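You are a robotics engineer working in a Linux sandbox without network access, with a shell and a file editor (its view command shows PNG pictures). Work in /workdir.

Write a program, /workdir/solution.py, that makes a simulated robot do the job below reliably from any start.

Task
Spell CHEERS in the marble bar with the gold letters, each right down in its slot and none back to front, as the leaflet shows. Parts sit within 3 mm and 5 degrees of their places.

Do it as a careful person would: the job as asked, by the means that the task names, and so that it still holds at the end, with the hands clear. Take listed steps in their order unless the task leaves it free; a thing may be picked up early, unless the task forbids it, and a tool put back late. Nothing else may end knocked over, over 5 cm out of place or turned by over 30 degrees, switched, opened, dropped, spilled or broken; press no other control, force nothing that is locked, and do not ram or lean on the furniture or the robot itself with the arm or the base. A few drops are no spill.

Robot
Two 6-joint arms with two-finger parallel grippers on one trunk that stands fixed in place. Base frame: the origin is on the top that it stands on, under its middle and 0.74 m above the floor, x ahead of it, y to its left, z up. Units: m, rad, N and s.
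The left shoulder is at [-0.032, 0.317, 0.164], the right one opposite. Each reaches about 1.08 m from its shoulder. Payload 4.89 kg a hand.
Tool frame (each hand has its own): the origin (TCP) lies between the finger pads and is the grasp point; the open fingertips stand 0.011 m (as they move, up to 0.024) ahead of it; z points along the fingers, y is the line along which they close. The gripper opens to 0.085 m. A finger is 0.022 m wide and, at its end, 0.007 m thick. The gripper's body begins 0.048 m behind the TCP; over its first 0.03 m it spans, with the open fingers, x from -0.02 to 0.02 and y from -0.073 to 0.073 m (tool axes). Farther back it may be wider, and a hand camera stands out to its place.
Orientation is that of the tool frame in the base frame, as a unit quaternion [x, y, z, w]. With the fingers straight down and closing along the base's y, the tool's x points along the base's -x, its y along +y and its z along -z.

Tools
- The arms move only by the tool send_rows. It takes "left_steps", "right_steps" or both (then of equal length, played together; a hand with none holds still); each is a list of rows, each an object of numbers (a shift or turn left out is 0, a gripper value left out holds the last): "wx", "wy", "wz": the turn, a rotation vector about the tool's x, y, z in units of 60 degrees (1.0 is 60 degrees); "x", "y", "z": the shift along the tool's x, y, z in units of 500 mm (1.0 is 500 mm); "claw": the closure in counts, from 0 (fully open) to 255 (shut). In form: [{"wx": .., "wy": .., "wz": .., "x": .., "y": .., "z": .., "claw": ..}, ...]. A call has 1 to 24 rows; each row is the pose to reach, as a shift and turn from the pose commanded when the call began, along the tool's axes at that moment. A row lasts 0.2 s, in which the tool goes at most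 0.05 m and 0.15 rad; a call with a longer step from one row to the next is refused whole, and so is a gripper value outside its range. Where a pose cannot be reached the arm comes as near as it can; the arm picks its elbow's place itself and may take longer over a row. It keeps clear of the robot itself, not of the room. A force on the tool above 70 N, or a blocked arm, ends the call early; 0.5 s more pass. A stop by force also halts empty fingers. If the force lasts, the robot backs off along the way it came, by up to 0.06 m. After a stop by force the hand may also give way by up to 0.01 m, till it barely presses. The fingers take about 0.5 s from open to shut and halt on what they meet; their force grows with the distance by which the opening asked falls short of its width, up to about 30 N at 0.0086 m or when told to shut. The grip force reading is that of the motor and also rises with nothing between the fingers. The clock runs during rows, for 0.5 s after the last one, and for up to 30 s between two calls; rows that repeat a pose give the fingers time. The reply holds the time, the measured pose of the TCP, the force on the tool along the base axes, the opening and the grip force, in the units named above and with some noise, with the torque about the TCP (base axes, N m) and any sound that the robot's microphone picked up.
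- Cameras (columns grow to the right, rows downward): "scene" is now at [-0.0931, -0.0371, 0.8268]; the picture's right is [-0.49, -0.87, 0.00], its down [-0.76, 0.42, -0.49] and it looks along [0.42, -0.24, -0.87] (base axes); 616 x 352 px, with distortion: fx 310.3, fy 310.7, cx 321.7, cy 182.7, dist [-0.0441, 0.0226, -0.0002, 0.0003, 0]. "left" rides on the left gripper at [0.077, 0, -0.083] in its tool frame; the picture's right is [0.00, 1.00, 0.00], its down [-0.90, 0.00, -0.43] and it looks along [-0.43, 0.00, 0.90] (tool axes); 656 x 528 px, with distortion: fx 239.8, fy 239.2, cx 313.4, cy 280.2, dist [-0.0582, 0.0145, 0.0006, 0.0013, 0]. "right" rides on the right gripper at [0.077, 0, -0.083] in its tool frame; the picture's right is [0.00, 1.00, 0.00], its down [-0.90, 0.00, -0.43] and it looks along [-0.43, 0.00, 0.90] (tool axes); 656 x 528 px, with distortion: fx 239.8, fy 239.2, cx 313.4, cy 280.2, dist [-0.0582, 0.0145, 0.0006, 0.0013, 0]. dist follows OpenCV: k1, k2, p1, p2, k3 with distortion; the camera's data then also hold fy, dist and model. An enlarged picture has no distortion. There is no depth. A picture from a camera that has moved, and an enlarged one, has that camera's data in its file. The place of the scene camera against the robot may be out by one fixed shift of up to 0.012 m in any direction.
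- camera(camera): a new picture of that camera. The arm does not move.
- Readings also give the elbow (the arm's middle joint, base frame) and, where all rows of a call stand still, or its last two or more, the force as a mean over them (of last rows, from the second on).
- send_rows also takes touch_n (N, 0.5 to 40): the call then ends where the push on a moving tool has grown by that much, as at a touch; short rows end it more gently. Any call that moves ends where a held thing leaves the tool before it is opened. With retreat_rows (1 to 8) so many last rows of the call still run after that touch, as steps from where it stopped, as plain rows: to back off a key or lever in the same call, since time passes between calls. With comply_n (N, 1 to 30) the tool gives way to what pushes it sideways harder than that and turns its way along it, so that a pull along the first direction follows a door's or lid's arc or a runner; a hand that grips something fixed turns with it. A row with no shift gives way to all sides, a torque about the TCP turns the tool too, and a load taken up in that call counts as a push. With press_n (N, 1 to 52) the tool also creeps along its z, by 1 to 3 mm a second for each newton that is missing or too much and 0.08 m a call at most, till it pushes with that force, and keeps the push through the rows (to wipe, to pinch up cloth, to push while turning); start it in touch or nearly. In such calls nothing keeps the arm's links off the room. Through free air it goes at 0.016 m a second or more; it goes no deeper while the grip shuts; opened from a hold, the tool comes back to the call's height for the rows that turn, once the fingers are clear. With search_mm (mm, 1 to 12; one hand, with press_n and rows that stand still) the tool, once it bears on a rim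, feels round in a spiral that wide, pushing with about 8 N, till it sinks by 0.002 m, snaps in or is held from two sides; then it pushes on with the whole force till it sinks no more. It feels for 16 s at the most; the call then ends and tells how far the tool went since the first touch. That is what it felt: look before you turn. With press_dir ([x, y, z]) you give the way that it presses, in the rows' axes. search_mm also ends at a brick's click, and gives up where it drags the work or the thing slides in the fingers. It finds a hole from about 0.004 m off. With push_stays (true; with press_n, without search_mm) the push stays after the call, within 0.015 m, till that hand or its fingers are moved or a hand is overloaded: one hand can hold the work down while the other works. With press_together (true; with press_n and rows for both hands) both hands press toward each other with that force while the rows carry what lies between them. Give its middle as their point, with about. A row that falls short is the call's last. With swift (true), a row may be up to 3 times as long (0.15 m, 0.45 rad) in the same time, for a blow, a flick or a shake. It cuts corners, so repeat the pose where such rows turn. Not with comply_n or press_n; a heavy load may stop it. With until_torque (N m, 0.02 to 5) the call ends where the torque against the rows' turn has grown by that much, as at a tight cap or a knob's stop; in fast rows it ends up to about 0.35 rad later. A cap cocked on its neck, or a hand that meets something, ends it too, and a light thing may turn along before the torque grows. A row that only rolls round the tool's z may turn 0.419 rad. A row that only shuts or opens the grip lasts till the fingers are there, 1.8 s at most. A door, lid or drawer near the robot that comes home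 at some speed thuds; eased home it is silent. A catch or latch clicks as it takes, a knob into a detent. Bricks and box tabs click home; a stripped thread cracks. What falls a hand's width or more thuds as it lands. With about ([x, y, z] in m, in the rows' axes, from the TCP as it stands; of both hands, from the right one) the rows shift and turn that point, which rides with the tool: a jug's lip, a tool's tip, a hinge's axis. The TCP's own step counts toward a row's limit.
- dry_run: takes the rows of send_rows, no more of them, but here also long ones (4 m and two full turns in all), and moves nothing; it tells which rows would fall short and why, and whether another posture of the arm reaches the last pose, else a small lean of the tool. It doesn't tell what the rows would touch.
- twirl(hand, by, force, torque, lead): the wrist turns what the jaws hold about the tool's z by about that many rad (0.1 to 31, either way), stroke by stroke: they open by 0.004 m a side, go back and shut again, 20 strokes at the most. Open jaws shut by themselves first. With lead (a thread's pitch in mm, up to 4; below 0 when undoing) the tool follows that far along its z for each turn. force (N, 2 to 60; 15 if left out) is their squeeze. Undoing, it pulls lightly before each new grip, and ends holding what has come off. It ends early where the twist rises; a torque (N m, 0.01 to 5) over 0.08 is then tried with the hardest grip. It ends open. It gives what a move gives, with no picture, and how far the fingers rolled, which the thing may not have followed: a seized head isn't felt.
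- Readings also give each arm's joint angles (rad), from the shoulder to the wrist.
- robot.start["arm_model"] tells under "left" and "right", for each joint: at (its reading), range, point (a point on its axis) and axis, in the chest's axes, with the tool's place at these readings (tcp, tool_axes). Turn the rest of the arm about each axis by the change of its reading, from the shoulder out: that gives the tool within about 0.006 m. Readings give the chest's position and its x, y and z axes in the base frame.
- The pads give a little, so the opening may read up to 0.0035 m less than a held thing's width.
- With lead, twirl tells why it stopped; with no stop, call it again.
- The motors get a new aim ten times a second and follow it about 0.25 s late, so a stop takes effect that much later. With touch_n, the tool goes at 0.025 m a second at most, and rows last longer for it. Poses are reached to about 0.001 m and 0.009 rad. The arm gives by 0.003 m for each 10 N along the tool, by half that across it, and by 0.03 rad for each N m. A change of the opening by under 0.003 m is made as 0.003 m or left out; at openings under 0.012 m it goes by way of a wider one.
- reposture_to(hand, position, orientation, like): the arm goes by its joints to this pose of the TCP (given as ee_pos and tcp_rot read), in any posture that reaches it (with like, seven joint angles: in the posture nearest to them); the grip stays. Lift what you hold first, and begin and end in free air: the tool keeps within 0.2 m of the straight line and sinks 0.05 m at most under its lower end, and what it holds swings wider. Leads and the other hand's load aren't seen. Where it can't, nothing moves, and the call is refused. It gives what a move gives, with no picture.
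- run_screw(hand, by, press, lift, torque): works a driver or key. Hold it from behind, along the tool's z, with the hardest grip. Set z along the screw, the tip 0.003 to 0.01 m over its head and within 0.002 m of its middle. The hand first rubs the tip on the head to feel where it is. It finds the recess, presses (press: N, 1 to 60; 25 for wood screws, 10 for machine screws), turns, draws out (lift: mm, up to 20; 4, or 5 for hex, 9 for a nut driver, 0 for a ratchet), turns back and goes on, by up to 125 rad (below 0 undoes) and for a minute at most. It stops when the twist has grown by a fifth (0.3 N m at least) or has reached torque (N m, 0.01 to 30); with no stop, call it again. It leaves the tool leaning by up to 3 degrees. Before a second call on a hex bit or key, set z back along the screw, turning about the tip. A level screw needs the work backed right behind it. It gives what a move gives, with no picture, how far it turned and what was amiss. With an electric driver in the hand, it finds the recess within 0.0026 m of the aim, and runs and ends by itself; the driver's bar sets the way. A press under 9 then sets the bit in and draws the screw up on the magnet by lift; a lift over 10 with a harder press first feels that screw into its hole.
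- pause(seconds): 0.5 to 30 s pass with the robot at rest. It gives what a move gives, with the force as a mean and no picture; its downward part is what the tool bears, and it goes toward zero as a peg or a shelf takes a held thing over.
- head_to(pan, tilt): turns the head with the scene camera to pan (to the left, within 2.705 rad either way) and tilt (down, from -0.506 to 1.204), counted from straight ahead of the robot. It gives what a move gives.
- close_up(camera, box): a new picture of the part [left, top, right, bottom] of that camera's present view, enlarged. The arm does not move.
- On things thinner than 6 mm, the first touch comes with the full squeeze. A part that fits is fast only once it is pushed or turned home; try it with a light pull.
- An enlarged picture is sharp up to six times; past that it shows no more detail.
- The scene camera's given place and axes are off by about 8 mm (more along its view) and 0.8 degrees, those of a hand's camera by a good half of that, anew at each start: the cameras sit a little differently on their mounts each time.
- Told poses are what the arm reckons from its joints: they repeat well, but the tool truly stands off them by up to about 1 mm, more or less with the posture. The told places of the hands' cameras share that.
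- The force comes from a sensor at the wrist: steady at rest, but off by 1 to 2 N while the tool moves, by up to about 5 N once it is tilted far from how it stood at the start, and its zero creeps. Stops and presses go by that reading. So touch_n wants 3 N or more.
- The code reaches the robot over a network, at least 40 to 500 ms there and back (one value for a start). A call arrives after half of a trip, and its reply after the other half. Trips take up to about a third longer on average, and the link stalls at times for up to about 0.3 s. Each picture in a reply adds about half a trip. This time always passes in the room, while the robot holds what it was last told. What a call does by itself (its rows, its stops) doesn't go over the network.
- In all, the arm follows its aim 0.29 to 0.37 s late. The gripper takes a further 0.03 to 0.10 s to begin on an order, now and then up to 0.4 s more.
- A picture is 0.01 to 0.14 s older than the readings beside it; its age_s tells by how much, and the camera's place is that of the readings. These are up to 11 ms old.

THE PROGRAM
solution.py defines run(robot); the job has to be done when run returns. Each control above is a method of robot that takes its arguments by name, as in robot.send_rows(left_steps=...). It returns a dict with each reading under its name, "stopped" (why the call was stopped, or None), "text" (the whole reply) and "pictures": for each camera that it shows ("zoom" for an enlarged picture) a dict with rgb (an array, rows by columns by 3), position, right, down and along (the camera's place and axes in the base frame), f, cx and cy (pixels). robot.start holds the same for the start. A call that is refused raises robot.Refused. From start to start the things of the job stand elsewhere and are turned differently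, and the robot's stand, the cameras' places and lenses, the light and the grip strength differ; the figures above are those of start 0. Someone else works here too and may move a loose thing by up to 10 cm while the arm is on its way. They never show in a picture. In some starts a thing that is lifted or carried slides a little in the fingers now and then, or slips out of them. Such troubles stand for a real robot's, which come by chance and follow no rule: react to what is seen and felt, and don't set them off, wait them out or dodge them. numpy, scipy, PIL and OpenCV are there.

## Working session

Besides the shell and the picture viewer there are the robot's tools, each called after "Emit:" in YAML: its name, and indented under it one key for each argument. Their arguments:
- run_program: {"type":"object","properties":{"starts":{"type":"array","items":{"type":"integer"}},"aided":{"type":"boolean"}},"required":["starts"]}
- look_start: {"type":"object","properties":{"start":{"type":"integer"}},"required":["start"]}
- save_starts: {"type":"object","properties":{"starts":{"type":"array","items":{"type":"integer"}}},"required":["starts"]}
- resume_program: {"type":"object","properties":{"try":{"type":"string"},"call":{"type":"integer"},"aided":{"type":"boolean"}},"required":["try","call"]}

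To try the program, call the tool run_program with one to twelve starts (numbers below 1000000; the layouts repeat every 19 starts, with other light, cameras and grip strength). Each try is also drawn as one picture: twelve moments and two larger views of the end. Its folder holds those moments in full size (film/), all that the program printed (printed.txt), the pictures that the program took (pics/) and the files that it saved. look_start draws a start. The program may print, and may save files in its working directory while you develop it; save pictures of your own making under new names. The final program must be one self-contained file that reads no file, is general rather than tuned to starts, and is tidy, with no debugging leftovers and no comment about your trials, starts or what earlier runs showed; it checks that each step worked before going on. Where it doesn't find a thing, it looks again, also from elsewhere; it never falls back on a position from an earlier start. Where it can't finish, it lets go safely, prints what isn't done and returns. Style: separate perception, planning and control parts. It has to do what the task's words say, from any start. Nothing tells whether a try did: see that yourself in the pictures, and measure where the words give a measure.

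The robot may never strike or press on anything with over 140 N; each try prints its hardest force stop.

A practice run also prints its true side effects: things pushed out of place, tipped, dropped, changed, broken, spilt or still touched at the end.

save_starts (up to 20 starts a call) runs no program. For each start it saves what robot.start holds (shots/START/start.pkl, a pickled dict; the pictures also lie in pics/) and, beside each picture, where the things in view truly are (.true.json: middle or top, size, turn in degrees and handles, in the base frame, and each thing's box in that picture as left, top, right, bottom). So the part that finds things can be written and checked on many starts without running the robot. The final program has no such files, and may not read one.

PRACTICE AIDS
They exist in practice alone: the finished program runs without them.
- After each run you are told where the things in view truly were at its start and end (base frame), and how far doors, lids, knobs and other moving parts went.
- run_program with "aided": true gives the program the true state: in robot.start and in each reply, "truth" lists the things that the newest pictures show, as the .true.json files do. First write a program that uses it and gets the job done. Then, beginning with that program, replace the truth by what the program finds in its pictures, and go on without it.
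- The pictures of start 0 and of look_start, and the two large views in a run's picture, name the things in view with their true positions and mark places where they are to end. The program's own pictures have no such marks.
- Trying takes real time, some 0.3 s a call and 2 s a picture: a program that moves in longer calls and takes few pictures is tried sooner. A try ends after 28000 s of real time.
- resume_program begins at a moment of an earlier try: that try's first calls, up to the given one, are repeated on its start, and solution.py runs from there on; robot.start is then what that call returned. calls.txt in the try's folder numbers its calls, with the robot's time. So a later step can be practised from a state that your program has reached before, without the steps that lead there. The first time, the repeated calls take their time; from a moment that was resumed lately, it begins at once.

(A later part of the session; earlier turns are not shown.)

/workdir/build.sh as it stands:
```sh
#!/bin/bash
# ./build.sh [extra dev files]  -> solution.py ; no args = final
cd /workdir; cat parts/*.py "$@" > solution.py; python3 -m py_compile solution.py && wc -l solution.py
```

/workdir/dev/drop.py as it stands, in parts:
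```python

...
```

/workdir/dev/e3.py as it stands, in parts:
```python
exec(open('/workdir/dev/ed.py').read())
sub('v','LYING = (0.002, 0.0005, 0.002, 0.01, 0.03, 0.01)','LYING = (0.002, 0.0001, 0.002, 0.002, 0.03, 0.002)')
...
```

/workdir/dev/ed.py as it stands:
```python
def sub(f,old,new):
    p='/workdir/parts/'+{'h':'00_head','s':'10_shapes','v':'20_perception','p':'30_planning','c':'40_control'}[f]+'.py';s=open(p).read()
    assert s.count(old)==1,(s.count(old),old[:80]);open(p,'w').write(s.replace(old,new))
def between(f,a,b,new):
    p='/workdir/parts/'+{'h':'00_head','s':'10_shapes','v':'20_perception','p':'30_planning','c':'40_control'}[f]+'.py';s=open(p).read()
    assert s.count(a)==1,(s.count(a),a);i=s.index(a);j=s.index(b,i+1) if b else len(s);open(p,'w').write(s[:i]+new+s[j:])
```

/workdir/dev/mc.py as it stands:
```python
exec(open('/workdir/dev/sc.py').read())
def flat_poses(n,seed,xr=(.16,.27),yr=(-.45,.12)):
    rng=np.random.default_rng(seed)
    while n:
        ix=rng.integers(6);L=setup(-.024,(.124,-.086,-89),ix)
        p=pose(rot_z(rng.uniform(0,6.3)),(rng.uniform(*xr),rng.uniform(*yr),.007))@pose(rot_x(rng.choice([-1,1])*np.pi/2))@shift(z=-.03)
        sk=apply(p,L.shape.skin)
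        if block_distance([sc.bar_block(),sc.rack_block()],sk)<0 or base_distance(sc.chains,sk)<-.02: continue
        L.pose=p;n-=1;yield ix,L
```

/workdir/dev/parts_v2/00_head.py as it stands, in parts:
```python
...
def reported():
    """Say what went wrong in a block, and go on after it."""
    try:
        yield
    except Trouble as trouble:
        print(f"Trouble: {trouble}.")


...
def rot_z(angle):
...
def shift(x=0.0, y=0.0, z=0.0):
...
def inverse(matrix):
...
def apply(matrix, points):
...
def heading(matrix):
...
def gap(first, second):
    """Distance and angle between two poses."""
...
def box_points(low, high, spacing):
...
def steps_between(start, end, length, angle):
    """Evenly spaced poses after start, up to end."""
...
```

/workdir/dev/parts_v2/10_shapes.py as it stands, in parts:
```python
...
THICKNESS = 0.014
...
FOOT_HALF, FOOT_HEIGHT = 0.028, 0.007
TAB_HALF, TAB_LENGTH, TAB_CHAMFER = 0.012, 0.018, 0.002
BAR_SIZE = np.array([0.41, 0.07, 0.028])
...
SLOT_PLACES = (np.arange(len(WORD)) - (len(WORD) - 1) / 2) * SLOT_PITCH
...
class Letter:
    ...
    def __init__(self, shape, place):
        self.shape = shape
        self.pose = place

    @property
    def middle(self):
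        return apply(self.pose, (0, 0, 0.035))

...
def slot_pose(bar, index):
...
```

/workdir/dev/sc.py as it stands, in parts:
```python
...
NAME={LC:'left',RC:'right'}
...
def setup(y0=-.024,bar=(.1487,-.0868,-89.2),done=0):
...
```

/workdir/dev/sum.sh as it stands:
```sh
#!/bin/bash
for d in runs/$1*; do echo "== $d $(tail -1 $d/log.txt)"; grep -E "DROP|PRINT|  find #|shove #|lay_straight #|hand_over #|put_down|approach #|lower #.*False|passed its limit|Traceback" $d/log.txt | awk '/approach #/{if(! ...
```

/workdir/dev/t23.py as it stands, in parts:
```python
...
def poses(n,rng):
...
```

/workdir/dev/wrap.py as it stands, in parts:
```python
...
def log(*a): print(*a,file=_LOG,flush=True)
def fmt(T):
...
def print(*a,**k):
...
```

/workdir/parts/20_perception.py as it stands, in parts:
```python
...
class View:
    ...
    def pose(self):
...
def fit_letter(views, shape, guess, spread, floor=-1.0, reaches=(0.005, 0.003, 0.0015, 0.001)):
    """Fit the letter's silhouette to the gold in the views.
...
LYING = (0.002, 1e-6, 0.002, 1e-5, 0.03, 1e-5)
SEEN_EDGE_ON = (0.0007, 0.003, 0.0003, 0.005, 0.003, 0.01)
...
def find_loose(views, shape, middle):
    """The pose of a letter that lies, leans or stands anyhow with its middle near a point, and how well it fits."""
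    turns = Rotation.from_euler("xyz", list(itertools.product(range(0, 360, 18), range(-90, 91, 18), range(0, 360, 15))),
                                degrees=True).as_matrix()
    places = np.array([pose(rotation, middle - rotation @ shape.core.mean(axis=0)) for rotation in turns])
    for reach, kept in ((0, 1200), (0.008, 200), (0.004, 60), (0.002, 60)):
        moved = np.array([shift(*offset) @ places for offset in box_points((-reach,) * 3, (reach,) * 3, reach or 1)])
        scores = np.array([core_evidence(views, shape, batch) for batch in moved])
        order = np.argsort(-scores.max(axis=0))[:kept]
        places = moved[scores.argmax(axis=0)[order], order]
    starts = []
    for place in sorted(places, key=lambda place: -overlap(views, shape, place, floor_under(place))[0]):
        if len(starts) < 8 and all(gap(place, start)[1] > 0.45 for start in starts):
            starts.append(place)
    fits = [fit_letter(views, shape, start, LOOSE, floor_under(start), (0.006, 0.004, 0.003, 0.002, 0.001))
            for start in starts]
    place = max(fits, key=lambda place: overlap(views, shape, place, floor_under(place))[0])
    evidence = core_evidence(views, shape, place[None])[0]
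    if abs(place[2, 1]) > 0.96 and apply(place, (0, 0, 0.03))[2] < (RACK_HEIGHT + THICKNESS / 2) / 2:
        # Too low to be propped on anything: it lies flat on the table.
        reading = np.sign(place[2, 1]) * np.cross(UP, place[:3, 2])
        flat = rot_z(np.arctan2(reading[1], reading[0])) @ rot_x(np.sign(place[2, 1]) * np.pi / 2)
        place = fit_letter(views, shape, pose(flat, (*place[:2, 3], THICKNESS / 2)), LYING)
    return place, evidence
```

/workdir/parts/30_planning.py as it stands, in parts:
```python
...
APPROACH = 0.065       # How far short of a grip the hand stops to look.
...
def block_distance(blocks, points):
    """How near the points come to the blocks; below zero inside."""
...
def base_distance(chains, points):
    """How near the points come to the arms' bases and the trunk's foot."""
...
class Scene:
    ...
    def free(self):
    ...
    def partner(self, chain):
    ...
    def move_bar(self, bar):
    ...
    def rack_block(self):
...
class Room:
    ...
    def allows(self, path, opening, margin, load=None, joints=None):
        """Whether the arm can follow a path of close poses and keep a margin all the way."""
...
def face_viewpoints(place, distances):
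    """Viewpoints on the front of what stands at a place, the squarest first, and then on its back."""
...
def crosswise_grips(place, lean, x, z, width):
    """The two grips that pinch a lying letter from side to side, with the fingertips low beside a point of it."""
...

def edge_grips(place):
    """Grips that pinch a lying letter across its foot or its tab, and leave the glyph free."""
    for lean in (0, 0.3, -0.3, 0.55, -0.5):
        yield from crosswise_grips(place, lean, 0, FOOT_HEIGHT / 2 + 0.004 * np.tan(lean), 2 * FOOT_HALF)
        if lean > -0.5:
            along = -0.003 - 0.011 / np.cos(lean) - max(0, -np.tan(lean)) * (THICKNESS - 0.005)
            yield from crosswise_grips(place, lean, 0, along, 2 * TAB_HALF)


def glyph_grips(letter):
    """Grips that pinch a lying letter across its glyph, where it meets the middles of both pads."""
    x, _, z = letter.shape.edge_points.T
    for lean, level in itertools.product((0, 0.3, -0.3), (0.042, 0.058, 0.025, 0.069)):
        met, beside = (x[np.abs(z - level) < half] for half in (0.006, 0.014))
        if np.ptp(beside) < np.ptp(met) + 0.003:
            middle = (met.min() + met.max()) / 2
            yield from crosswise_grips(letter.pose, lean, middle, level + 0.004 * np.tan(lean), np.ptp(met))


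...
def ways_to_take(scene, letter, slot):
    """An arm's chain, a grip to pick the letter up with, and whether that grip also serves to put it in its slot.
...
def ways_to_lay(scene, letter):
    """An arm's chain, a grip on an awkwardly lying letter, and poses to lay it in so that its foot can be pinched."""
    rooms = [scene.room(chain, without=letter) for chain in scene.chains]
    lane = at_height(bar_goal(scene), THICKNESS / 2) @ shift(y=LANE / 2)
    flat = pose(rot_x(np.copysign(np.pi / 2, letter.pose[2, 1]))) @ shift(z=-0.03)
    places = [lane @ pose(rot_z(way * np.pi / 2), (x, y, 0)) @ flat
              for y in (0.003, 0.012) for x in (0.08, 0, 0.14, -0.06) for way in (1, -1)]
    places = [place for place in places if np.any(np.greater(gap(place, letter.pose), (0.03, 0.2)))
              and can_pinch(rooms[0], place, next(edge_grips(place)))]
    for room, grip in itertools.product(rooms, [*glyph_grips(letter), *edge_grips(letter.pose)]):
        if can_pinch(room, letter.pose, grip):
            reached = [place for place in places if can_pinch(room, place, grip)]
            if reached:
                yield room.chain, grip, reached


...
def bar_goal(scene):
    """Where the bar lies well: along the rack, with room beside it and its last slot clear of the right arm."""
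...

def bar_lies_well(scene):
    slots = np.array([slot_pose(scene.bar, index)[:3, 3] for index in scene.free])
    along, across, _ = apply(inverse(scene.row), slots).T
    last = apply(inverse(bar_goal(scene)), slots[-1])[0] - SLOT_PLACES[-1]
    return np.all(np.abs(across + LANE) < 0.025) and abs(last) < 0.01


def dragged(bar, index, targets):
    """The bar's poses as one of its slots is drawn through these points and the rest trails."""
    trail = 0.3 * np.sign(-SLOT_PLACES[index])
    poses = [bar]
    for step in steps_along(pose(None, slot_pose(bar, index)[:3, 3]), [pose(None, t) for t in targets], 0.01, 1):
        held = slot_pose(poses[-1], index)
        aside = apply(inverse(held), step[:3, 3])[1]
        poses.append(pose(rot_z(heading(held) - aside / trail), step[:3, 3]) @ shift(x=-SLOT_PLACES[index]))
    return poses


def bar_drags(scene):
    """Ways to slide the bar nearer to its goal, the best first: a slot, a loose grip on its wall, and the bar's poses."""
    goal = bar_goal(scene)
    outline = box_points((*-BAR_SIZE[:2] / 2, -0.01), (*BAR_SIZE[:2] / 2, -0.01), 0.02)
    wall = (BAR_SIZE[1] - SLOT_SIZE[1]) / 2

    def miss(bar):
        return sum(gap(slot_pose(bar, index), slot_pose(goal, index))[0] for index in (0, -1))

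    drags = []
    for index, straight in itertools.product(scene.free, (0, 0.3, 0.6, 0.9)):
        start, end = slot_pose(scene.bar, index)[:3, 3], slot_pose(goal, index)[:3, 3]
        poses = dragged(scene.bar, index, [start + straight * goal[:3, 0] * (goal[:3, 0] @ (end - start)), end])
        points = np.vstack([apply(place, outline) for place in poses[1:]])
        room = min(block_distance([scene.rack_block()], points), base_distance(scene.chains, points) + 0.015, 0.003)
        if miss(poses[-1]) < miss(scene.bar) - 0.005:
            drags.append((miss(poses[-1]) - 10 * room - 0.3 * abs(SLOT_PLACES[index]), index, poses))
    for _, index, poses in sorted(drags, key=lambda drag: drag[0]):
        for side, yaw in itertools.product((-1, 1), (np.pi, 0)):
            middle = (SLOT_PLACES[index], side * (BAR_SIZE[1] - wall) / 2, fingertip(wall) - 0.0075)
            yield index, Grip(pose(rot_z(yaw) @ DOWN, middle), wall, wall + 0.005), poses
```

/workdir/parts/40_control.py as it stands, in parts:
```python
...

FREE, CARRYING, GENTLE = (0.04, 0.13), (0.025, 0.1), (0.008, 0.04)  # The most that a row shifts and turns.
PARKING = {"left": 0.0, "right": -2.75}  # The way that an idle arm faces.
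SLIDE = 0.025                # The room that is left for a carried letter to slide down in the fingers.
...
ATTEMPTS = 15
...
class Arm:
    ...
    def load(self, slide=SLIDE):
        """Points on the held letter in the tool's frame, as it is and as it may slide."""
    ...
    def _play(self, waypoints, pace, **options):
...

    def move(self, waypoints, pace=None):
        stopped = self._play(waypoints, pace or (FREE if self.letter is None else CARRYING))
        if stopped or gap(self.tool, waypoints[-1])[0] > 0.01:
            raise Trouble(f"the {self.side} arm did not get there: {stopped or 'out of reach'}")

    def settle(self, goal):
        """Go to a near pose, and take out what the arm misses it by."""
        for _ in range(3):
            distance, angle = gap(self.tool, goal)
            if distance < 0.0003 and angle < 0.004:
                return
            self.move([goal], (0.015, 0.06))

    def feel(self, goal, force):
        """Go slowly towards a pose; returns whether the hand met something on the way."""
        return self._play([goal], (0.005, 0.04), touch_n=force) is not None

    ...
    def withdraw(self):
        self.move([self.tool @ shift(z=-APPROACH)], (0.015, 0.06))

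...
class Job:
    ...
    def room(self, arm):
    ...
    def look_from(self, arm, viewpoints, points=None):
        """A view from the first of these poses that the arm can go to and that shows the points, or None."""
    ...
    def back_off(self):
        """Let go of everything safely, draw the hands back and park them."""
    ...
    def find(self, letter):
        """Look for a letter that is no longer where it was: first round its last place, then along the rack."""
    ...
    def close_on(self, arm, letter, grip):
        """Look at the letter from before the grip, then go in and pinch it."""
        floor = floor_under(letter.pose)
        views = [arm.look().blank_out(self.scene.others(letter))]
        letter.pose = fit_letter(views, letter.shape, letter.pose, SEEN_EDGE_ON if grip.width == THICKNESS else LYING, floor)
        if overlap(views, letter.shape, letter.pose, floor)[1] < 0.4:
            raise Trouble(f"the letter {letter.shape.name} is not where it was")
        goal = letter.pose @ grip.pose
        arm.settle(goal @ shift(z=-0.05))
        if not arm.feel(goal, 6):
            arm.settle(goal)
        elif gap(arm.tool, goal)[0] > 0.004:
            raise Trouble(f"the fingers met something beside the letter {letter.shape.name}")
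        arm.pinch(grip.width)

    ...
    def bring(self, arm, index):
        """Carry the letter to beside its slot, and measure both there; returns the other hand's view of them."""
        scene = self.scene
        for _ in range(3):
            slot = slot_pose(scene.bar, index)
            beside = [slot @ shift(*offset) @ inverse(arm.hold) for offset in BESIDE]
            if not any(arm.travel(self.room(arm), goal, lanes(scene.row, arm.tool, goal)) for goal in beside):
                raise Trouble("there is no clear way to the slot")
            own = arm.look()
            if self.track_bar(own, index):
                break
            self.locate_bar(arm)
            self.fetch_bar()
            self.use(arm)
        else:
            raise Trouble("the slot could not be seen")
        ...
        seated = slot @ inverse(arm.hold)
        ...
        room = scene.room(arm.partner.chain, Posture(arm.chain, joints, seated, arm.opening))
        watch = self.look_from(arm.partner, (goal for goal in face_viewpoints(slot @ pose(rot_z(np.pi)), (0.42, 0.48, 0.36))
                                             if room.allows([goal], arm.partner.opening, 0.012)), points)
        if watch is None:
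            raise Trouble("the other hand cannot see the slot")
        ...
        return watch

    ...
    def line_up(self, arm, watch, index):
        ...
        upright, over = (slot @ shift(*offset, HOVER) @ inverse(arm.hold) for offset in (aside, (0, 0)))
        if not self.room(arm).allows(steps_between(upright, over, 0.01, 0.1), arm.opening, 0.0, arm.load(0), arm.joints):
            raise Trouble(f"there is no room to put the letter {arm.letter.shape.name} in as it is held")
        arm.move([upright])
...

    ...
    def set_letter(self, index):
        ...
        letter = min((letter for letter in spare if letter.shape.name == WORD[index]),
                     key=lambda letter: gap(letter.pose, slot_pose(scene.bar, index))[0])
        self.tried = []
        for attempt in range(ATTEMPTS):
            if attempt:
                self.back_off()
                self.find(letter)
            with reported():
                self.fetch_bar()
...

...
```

```bash
cd /workdir; dev/sum.sh 028 130 | grep -v "lay_straight.*False"
```

```text
== runs/028_start321 real 1272 cpu 105 clock 1386.2
DROP C 3 0.15 (250 -374 137 | 164 -0 -89)
PRINT #94 the letter C slipped out of the fingers.
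find #98-116  C(237 -407 7 | -90 0 25) TRUE c [0.223, -0.38, 0.007] 26.0, 90}
shove #116-127 C(236 -241 6 | -90 0 25)] -> True 
find #130-147  C(239 -242 7 | -90 0 27) TRUE c [0.225, -0.216, 0.007] 28.0, 90}
approach #150-153 left C(239 -242 7 | -90 0 27) G13(-19 -19 42 | -90 -90 0)] -> True 
lay_straight #147-170 C(211 -197 7 | -89 -0 -0)] -> True 
find #172-190  C(209 -198 7 | -90 0 -0) TRUE c [0.209, -0.168, 0.007] -1.0, 90}
approach #193-197 left C(209 -198 7 | -90 0 -0) G56(0 -14 3 | -90 -90 0)] -> True 
!! hand_over #210 Trouble('the letter C slipped out of the fingers')
PRINT #210 the letter C slipped out of the fingers.
find #213-229  C(232 -206 7 | -90 0 5) TRUE c [0.229, -0.176, 0.007] 6.0, 90}
approach #232-235 left C(232 -206 7 | -90 0 5) G13(-19 -19 42 | -90 -90 0)] -> True 
lay_straight #229-252 C(211 -117 7 | -90 0 0)] -> True 
find #254-271  C(210 -117 7 | -90 0 0) TRUE c [0.209, -0.088, 0.007] 0.0, 90}
approach #271-274 left C(210 -117 7 | -90 0 0) G56(0 -14 3 | -90 -90 0)] -> True 
PRINT #284 the letter C slipped out of the fingers.
find #288-303  C(203 -119 7 | -90 0 -4) TRUE c [0.204, -0.09, 0.007] -4.0, 90}
approach #303-306 left C(203 -119 7 | -90 0 -4) G24(0 -18 -14 | -90 -90 0)] -> True 
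approach #330-333 right C(231 -98 168 | -47 0 179) G14(-12 0 56 | 180 0 -0)] -> True 
hand_over #315-346 left (119 78 28 | 0 0 -88)] -> right 
DROP H 3 0.18 (250 -426 137 | 164 -0 -89)
PRINT #391 the letter H slipped out of the fingers.
find #395-409  H(199 -518 7 | 90 -0 -86) TRUE h [0.168, -0.52, 0.007] -86.0, 90}
shove #409-416 H(198 -632 7 | 90 -0 -86)] -> True 
find #419-440  H(195 -634 7 | -90 -0 84) TRUE h [0.163, -0.631, 0.007] -95.0, 90}
approach #440-443 right H(195 -634 7 | -90 -0 84) G56(0 -16 -0 | -0 -72 -90)] -> True 
approach #467-471 left H(232 -142 220 | -42 -1 2) G14(-12 0 56 | 180 0 -0)] -> True 
!! hand_over #482 Trouble('the right arm did not get there: out of reach')
PRINT #482 the right arm did not get there: out of reach.
put_down #486-491 left] 
find #494-511  H(219 -250 7 | -90 0 15) TRUE h [0.211, -0.221, 0.007] -164.0, 90}
approach #514-518 left H(219 -250 7 | -90 0 15) G52(0 -17 29 | 180 -72 90)] -> True 
lay_straight #511-535 H(211 -197 7 | -89 -0 0)] -> True 
find #538-556  H(211 -197 7 | 90 -0 180) TRUE h [0.211, -0.167, 0.007] -180.0, 90}
approach #559-562 left H(211 -197 7 | 90 -0 180) G56(0 14 3 | 90 90 0)] -> True 
approach #582-586 right H(231 20 168 | 44 -0 0) G14(-12 0 56 | 180 0 -0)] -> True 
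hand_over #568-599 left (121 12 28 | 0 0 -88)] -> right 
== runs/028_start322 real 921 cpu 79 clock 1002.8
DROP C 3 0.02 (250 -467 136 | 163 -0 -89)
PRINT #93 the letter C slipped out of the fingers.
find #97-115  C(289 -481 23 | -0 0 -90) TRUE c [0.29, -0.481, 0.054] -91.0, 0}
approach #115-118 right C(289 -481 23 | -0 0 -90) G14(-12 0 56 | 180 11 -0)] -> True 
DROP H 3 0.29 (249 -354 136 | 164 0 -88)
PRINT #174 the letter H slipped out of the fingers.
find #178-196  H(161 -382 7 | -90 0 18) TRUE h [0.152, -0.352, 0.007] -162.0, 90}
shove #196-205 H(228 -380 7 | -90 0 18)] -> True 
find #207-224  H(177 -394 7 | -90 -0 -21) TRUE h [0.188, -0.365, 0.007] 158.0, 90}
approach #227-229 left H(177 -394 7 | -90 -0 -21) G52(0 -14 42 | -90 -90 0)] -> False 
approach #229-232 left H(177 -394 7 | -90 -0 -21) G52(0 -14 58 | -90 -90 0)] -> True 
lay_straight #224-249 H(210 -196 7 | -90 0 -0)] -> True 
find #252-269  H(209 -196 7 | -90 0 -0) TRUE h [0.21, -0.166, 0.007] 179.0, 90}
approach #269-272 left H(209 -196 7 | -90 0 -0) G56(0 -14 3 | -90 -90 0)] -> True 
PRINT #281 the fingers shut to 0.045 m instead of 0.056 m.
find #286-303  H(226 -137 7 | 90 0 -179) TRUE h [0.226, -0.108, 0.007] -179.0, 90}
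shove #303-310 H(200 -112 7 | 90 0 -179)] -> True 
find #313-328  H(202 -117 7 | 90 0 167) TRUE h [0.209, -0.087, 0.007] 168.0, 90}
approach #328-331 left H(202 -117 7 | 90 0 167) G24(0 18 -14 | 90 90 0)] -> True 
approach #357-361 right H(229 -98 169 | 44 -0 0) G14(-12 0 56 | 180 0 -0)] -> True 
hand_over #342-374 left (121 12 28 | 0 0 -88)] -> right 
== runs/028_start323 real 909 cpu 68 clock 902.6
DROP C 3 0.19 (250 -349 137 | 164 -0 -89)
PRINT #94 the letter C slipped out of the fingers.
find #98-116  C(191 -377 28 | -179 -86 122) TRUE c [0.175, -0.353, 0.027] 123.0, 93}
shove #116-122 C(239 -330 29 | -179 -86 122)] -> True 
find #126-143  C(217 -362 7 | -90 0 32) TRUE c [0.202, -0.337, 0.007] 33.0, 90}
approach #146-149 left C(217 -362 7 | -90 0 32) G56(0 -16 7 | 180 -72 90)] -> True 
lay_straight #143-166 C(210 -197 7 | -89 -0 0)] -> True 
find #169-186  C(210 -197 7 | -90 0 0) TRUE c [0.211, -0.166, 0.007] 0.0, 90}
approach #186-189 left C(210 -197 7 | -90 0 0) G56(0 -14 3 | -90 -90 0)] -> True 
approach #215-218 right C(229 -99 169 | -44 -0 -180) G14(-12 0 56 | 180 0 -0)] -> True 
hand_over #200-231 left (119 78 28 | 0 0 -88)] -> right 
DROP H 3 0.30 (249 -352 135 | 164 0 -89)
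PRINT #278 the letter H slipped out of the fingers.
find #282-300  H(200 -349 28 | 179 88 -75) TRUE h [0.192, -0.321, 0.027] 106.0, 92}
approach #303-306 left H(200 -349 28 | 179 88 -75) G14(-7 0 1 | -180 -74 -0)] -> True 
approach #332-335 right H(228 -107 164 | -0 25 -90) G14(-12 0 56 | 180 0 -0)] -> True 
hand_over #317-348 left (120 13 28 | 0 0 -89)] -> right 
== runs/028_start324 real 864 cpu 55 clock 914.7
DROP C 3 0.20 (249 -349 135 | 164 -0 -89)
PRINT #93 the letter C slipped out of the fingers.
find #97-115  C(229 -377 7 | -90 0 -2) TRUE c [0.23, -0.348, 0.007] -2.0, 90}
approach #118-121 left C(229 -377 7 | -90 0 -2) G13(-19 -19 42 | -90 -90 0)] -> True 
lay_straight #115-138 C(209 -196 7 | -89 -0 0)] -> True 
find #140-157  C(207 -196 7 | -90 0 -0) TRUE c [0.208, -0.166, 0.007] 0.0, 90}
approach #157-160 left C(207 -196 7 | -90 0 -0) G56(0 -14 3 | -90 -90 0)] -> True 
approach #186-189 right C(229 -99 170 | -44 0 179) G14(-12 0 56 | 180 0 -0)] -> True 
hand_over #171-202 left (117 77 28 | 0 0 -88)] -> right 
DROP H 3 0.14 (248 -472 136 | 164 -0 -89)
PRINT #248 the letter H slipped out of the fingers.
find #252-270  H(175 -556 7 | -90 -0 54) TRUE h [0.15, -0.539, 0.007] -126.0, 90}
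approach #270-273 right H(175 -556 7 | -90 -0 54) G24(0 -20 -21 | -0 -72 -90)] -> True 
approach #297-301 left H(241 -141 171 | -53 -1 28) G14(-12 0 56 | 180 0 -0)] -> True 
hand_over #284-315 right (120 12 28 | 0 0 -88)] -> left 
== runs/028_start327 real 1051 cpu 101 clock 1057.1
DROP C 3 0.08 (249 -477 137 | 163 10 -93)
PRINT #97 the letter C slipped out of the fingers.
find #101-119  C(200 -477 7 | 90 -0 148) TRUE c [0.216, -0.451, 0.007] 149.0, 90}
shove #119-130 C(199 -440 7 | 90 -0 148)] -> True 
find #133-151  C(197 -447 7 | 90 0 130) TRUE c [0.22, -0.427, 0.007] 131.0, 90}
shove #151-162 C(197 -321 7 | 90 0 130)] -> True 
find #165-182  C(209 -334 7 | 90 0 140) TRUE c [0.228, -0.31, 0.007] 141.0, 90}
approach #185-188 left C(209 -334 7 | 90 0 140) G56(0 14 3 | 90 -90 0)] -> True 
approach #213-217 right C(235 20 169 | 45 -7 -7) G14(-12 0 56 | 180 11 -0)] -> True 
hand_over #199-230 left (124 78 28 | 0 0 -89)] -> right 
DROP H 3 0.13 (250 -512 137 | 164 -0 -89)
PRINT #275 the letter H slipped out of the fingers.
find #279-297  H(164 -553 7 | 90 -0 -130) TRUE h [0.141, -0.532, 0.007] -131.0, 90}
approach #297-301 right H(164 -553 7 | 90 -0 -130) G24(0 20 -21 | 0 72 -90)] -> True 
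approach #341-344 left H(243 -144 228 | 67 0 -151) G14(-12 0 56 | 180 0 -0)] -> True 
hand_over #312-358 right (125 12 28 | 0 0 -89)] -> left 
== runs/028_start335 real 950 cpu 72 clock 1003.0
DROP C 3 0.15 (249 -436 136 | 163 9 -92)
PRINT #97 the letter C slipped out of the fingers.
find #101-115  C(226 -465 7 | -90 0 11) TRUE c [0.221, -0.436, 0.007] 11.0, 90}
shove #115-125 C(226 -299 7 | -90 0 11)] -> True 
find #128-146  C(237 -301 7 | -90 0 15) TRUE c [0.229, -0.272, 0.007] 16.0, 90}
approach #149-152 left C(237 -301 7 | -90 0 15) G13(-19 -19 42 | -90 -90 0)] -> True 
lay_straight #146-169 C(210 -196 7 | -89 -0 0)] -> True 
find #171-188  C(210 -196 7 | -90 0 0) TRUE c [0.209, -0.167, 0.007] 1.0, 90}
approach #188-191 left C(210 -196 7 | -90 0 0) G56(0 -14 3 | -90 -90 0)] -> True 
PRINT #201 the letter C slipped out of the fingers.
find #205-222  C(203 -198 7 | -90 0 -2) TRUE c [0.205, -0.168, 0.007] -2.0, 90}
approach #225-228 left C(203 -198 7 | -90 0 -2) G24(0 -18 -14 | -90 -90 0)] -> True 
approach #254-257 right C(223 -99 169 | -45 -7 -171) G14(-12 0 56 | 180 11 -0)] -> True 
hand_over #239-270 left (120 76 28 | 0 0 -88)] -> right 
DROP H 3 0.17 (249 -512 136 | 164 -0 -88)
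PRINT #314 the letter H slipped out of the fingers.
find #318-336  H(169 -562 7 | 90 -0 -150) TRUE h [0.155, -0.536, 0.007] -151.0, 90}
approach #336-340 right H(169 -562 7 | 90 -0 -150) G24(0 20 -21 | 0 72 -90)] -> True 
approach #366-370 left H(230 -21 219 | 75 -0 179) G14(-12 0 56 | 180 -22 -0)] -> True 
hand_over #351-384 right (123 10 28 | 0 0 -88)] -> left 
```

```bash
cd /workdir && cat dev/gs.py | head -20; python dev/gs.py 023 024 026 027 028 2>&1 | tail -30 | cut -c1-170; grep -n -E "#(47[0-9]|48[0-2])|@(47[0-9]|48[0-2])" runs/028_start321/log.txt | cut -c1-330
```

```text
import glob,re,sys,collections,numpy as np
from scipy.spatial.transform import Rotation as R
S=collections.defaultdict(list)
for f in sorted(sum((glob.glob('/workdir/runs/%s*/log.txt'%a) for a in sys.argv[1:]),[])):
    L=open(f).read().split('\n')
    for i,l in enumerate(L):
        m=re.search(r'approach #\S+ \[J (\w+) (\w)\(([^)]*)\) G(\d+)\(([^)]*)\)\] -> True',l)
        if not m: continue
        g=list(map(float,m.group(5).replace('|','').split()));p=list(map(float,m.group(3).replace('|','').split()))
        if m.group(4)=='14' and abs(g[2]-56)<.1: continue
        a=R.from_euler('xyz',g[3:],degrees=True).as_matrix()[:,2]
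        nz=abs(R.from_euler('xyz',p[3:],degrees=True).as_matrix()[2,1])
        out='?'
        for k in L[i+1:i+30]:
            if 'DROP' in k: out='D';break
            if '!! close_on' in k: out='SHUT' if 'shut to' in k else 'met' if 'met' in k else 'notthere';break
            if '!!' in k and 'slipped' in k: out='SLIP';break
            if re.search(r'(hand_over|lay_straight) #',k): out='ok';break
        S[m.group(4),round(np.degrees(np.arcsin(a[2]))) if m.group(4)!='14' else 0,'flat' if nz>.999 else 'near' if nz>.98 else 'prop'].append(out if out=='ok' else out+':'+f.split('start')[1].split('/')[0])
for k,v in sorted(S.items()): print(k,'ok',v.count('ok'),[a for a in v if a!='ok'])
('13', -17, 'flat') ok 2 []
('13', 0, 'flat') ok 6 ['SLIP:208']
('13', 0, 'near') ok 6 ['SLIP:202', 'SHUT:204']
('14', 0, 'prop') ok 18 ['met:202']
('24', -17, 'flat') ok 0 ['SLIP:202']
('24', -17, 'prop') ok 3 []
('24', 0, 'flat') ok 12 []
('24', 0, 'prop') ok 4 []
('24', 17, 'flat') ok 7 []
('24', 17, 'near') ok 1 []
('24', 17, 'prop') ok 2 ['?:206']
('24', 32, 'flat') ok 1 ['SLIP:208']
('24', 32, 'near') ok 0 ['SHUT:205']
('42', 0, 'flat') ok 2 []
('42', 0, 'prop') ok 1 []
('50', 17, 'near') ok 1 []
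('52', -17, 'flat') ok 1 []
('52', 0, 'flat') ok 3 ['SLIP:303']
('52', 0, 'prop') ok 1 ['SLIP:208']
('56', -17, 'flat') ok 4 ['met:10', 'met:10', 'SHUT:202', 'SHUT:208']
('56', -17, 'prop') ok 8 []
('56', 0, 'flat') ok 23 ['notthere:9', 'SLIP:205', 'SLIP:208', 'SLIP:208', 'SHUT:303', 'SLIP:321', 'SLIP:321', 'SHUT:322', 'SLIP:335']
('56', 0, 'near') ok 2 []
('56', 0, 'prop') ok 3 []
('56', 17, 'flat') ok 2 []
('56', 17, 'prop') ok 1 []
176:      feel #475-476 [left (217.5 -106.2 262.6 | 137.3 -2.1 2.3) 6] -> False (217.3 -106.5 262.3 | 137.2 -2.4 2.2) F [-3.   0.4 -1.7]
177:    close_on #471-480  -> None H(232.4 -142.7 221.0 | -42.8 -1.6 2.7) mid [ 0.2308 -0.122   0.2434] TRUE h [0.23, -0.123, 0.244] {'yaw': -178.0, 'tilt': 42}
178:       @482 send_rows {} ["right hand out of reach, approached as far as the arm can: row 4 (row 4: the arm would meet the robot's body; short by 0.005 m and 0.0 rad)", 'F [1.5, -1.8, -0.6] T [0.13, 0.18, 0.15] w 0.0676 at [0.2315, -0.1909, 0.2624]']
179:    !! hand_over #482 Trouble('the right arm did not get there: out of reach')
180:PRINT #482 Trouble: the right arm did not get there: out of reach.
186:  back_off #482-494 [J] -> None 
```

```bash
cd /workdir && python - <<'E'
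exec(open('dev/ed.py').read())
between('p','def edge_grips(place):','def glyph_grips','''def edge_grips(place):
    """Grips that pinch a lying letter across its tab or, less firmly, its foot, and leave the glyph free."""
    for lean in (0, 0.3, -0.3, 0.55):
        along = -0.003 - 0.011 / np.cos(lean) - max(0, -np.tan(lean)) * (THICKNESS - 0.005)
        yield from crosswise_grips(place, lean, 0, along, 2 * TAB_HALF)
    for lean in (0, 0.3, -0.3, 0.55, -0.5):
        yield from crosswise_grips(place, lean, 0, FOOT_HEIGHT / 2 + 0.004 * np.tan(lean), 2 * FOOT_HALF)


''')
sub('p','poses to lay it in so that its foot can be pinched','poses to lay it in so that its tab can be pinched')
between('p','def bar_lies_well(scene):','def dragged','''def bar_lies_well(scene):
    slots = [slot_pose(scene.bar, index)[:3, 3] for index in scene.free]
    along, across, _ = apply(inverse(bar_goal(scene)), slots).T
    return np.abs(across).max() < 0.025 and abs(along[-1] - SLOT_PLACES[scene.free[-1]]) < 0.01


''')
sub('c','''    def move(self, waypoints, pace=None):
''','''    def move(self, waypoints, pace=None, slack=0.01):
''')
sub('c','gap(self.tool, waypoints[-1])[0] > 0.01:','gap(self.tool, waypoints[-1])[0] > slack:')
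sub('c','self.move([self.tool @ shift(z=-APPROACH)], (0.015, 0.06))','self.move([self.tool @ shift(z=-APPROACH)], SLOW, slack=APPROACH / 2)')
sub('c','self.move([goal], (0.015, 0.06))','self.move([goal], SLOW)')
sub('c','FREE, CARRYING, GENTLE = (0.04, 0.13), (0.025, 0.1), (0.008, 0.04)  # The most that a row shifts and turns.\n',
'''# Paces: the most that one row shifts and turns.
FREE, CARRYING, SLOW, GENTLE, FEELING = (0.04, 0.13), (0.025, 0.1), (0.015, 0.06), (0.008, 0.04), (0.005, 0.04)
''')
sub('c','self._play([goal], (0.005, 0.04), touch_n','self._play([goal], FEELING, touch_n')
sub('c','key=lambda letter: gap(letter.pose, slot_pose(scene.bar, index))[0])','key=lambda letter: (letter.handled, gap(letter.pose, slot_pose(scene.bar, index))[0]))')
sub('c','''        for attempt in range(ATTEMPTS):
            if attempt:
                self.back_off()
                self.find(letter)
''','''        for _ in range(ATTEMPTS):
            if letter.handled:
                self.back_off()
                self.find(letter)
            letter.handled = True
''')
sub('s','''        self.pose = place

    @property
    def middle''','''        self.pose = place
        self.handled = False  # Whether a hand has gone for it, so that it may have moved.

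    @property
    def middle''')
sub('h','''    """Say what went wrong in a block, and go on after it."""
    try:
        yield
    except Trouble as trouble:
''','''    """Say what went wrong in a block, and go on after it: whatever it was, the hands must still be got clear."""
    try:
        yield
    except Exception as trouble:
''')
E
cat >> dev/wrap.py <<'E'
@contextlib.contextmanager
def reported():
    try: yield
    except Trouble as trouble: print(f"Trouble: {trouble}.")
    except Exception: log(_tb.format_exc());print('BUG',_tb.format_exc()[-400:])
E
sed -i 's/SEED=2/SEED=5/' dev/drop.py; ./build.sh dev/wrap.py; export OMP_NUM_THREADS=1; cat dev/t17.py | head -20; awk 'length>120{print FILENAME": "FNR": "length}' parts/*.py; python -m pyflakes parts/00_head.py 2>&1 | head -2; python -m flake8 --version; python -m pycodestyle --version
```

```text
1952 solution.py
exec(open('/workdir/dev/mc.py').read())
res=[]
for ix,L in flat_poses(60,0):
    t=time.time();slot=slot_pose(sc.bar,ix)
    a=next(ways_to_take(sc,L,slot),None);b=c=None
    if a is None:
        b=next(ways_to_lay(sc,L),None)
        if b is None: c=next(shoves(sc,L),None)
        else:
            p0=L.pose;L.pose=b[2][0];ok=next(ways_to_take(sc,L,slot),None);L.pose=p0
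        print(ix,L.shape.name,fmt(L.pose),'lay %s %d %s'%(NAME[b[0]],len(b[2]),ok is not None) if b else 'shove '+str(c and (NAME[c[0]],(c[2]-c[1])[:2,3])),'%.0fs'%(time.time()-t),flush=True)
    res.append((a is not None,b is not None,c is not None))
print(np.mean(res,0))
parts/20_perception.py: 404: 121
parts/30_planning.py: 532: 122
parts/40_control.py: 400: 125
parts/40_control.py: 520: 124
parts/40_control.py: 538: 121
python3.13: No module named pyflakes
python3.13: No module named flake8
python3.13: No module named pycodestyle
```

```bash
cd /workdir && python - <<'E'
exec(open('dev/ed.py').read())
sub('v','''    turns = Rotation.from_euler("xyz", list(itertools.product(range(0, 360, 18), range(-90, 91, 18), range(0, 360, 15))),
                                degrees=True).as_matrix()
''','''    angles = list(itertools.product(range(0, 360, 18), range(-90, 91, 18), range(0, 360, 15)))
    turns = Rotation.from_euler("xyz", angles, degrees=True).as_matrix()
''')
sub('p','"""Ways to slide the bar nearer to its goal, the best first: a slot, a loose grip on its wall, and the bar\'s poses."""','"""Ways to slide the bar towards its goal, the best first: a slot, a loose grip on its wall, the bar\'s poses."""')
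sub('c','''        letter.pose = fit_letter(views, letter.shape, letter.pose, SEEN_EDGE_ON if grip.width == THICKNESS else LYING, floor)
''','''        spread = SEEN_EDGE_ON if grip.width == THICKNESS else LYING
        letter.pose = fit_letter(views, letter.shape, letter.pose, spread, floor)
''')
sub('c','''        watch = self.look_from(arm.partner, (goal for goal in face_viewpoints(slot @ pose(rot_z(np.pi)), (0.42, 0.48, 0.36))
                                             if room.allows([goal], arm.partner.opening, 0.012)), points)
''','''        viewpoints = (goal for goal in face_viewpoints(slot @ pose(rot_z(np.pi)), (0.42, 0.48, 0.36))
                      if room.allows([goal], arm.partner.opening, 0.012))
        watch = self.look_from(arm.partner, viewpoints, points)
''')
sub('c','''        if not self.room(arm).allows(steps_between(upright, over, 0.01, 0.1), arm.opening, 0.0, arm.load(0), arm.joints):
''','''        path = steps_between(upright, over, 0.01, 0.1)
        if not self.room(arm).allows(path, arm.opening, 0.0, arm.load(0), arm.joints):
''')
E
./build.sh dev/wrap.py; export OMP_NUM_THREADS=1; timeout 550 python dev/t17.py > /tmp/t17.txt; grep -c lay /tmp/t17.txt; grep -E "False|None" /tmp/t17.txt; tail -1 /tmp/t17.txt; ./build.sh dev/wrap.py dev/drop.py
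```

```text
1955 solution.py
20
[0.4667 0.3333 0.2   ]
1980 solution.py
```

```bash
cd /workdir && cat > dev/t24.py <<'E'
exec(open('/workdir/dev/sc.py').read())
rng=np.random.default_rng(int(sys.argv[1]));n=0;res=[]
outline=box_points((*-BAR_SIZE[:2]/2,-.01),(*BAR_SIZE[:2]/2,-.01),.01)
while n<int(sys.argv[2]):
    done=int(rng.choice([0,0,0,1,2,3,4,5]));first=done==0 and rng.random()<.7
    b=np.array([rng.uniform(.176,.223),rng.uniform(-.357,-.243),rng.uniform(-100,-81)] if first else [.124,-.086,-89])
    a=rng.uniform(0,6.3);r=rng.uniform(.03,.1);b+=[r*np.cos(a),r*np.sin(a),rng.uniform(-15,15)]
    L=setup(-.024,b,done);pts=apply(sc.bar,outline)
    if block_distance([sc.rack_block()],pts)<0 or base_distance(sc.chains,pts)<-.018: continue
    n+=1;s='%d %s:'%(done,b.round(3));t=time.time()
    for _ in range(5):
        if bar_lies_well(sc): break
        for ch,(index,grip,poses) in itertools.product(sc.chains,bar_drags(sc)):
            path=[p@grip.pose for p in [poses[0]@shift(z=APPROACH),*poses]]
            if sc.room(ch,with_bar=False).allows(path,grip.opening,.003) and sc.room(ch).allows(path[:1],grip.opening,0): sc.move_bar(poses[-1]);s+=' %s%d'%(NAME[ch][0],index);break
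        else: s+=' none';break
    s+=' well' if bar_lies_well(sc) else ' BAD'+fmt(sc.bar);bar=sc.bar;bb=(*bar[:2,3],np.degrees(heading(bar)));ok=True
    for k in range(done,6):
        L=setup(-.024,bb,k);w=next(ways_to_take(sc,L,slot_pose(sc.bar,k)),None);s+=' '+(NAME[w[0]][0] if w else 'X');ok&=w is not None
    res.append(ok)
    if not ok or 'BAD' in s: print(s,'%.0fs'%(time.time()-t),flush=True)
print(np.mean(res))
E
export OMP_NUM_THREADS=1 OPENBLAS_NUM_THREADS=1; (for s in 1 2; do timeout 570 python dev/t24.py $s 30 > /tmp/t24_$s.txt 2>&1 & done; wait); cat /tmp/t24_[12].txt
```

```text
3 [  0.193  -0.124 -88.989]: l5 none BAD(160.2 -91.1 28.0 | 0.0 0.0 -102.3) r r r 0s
1.0
3 [  0.196  -0.138 -92.447]: l5 none BAD(167.6 -92.9 28.0 | 0.0 0.0 -105.0) r r r 0s
1.0
```

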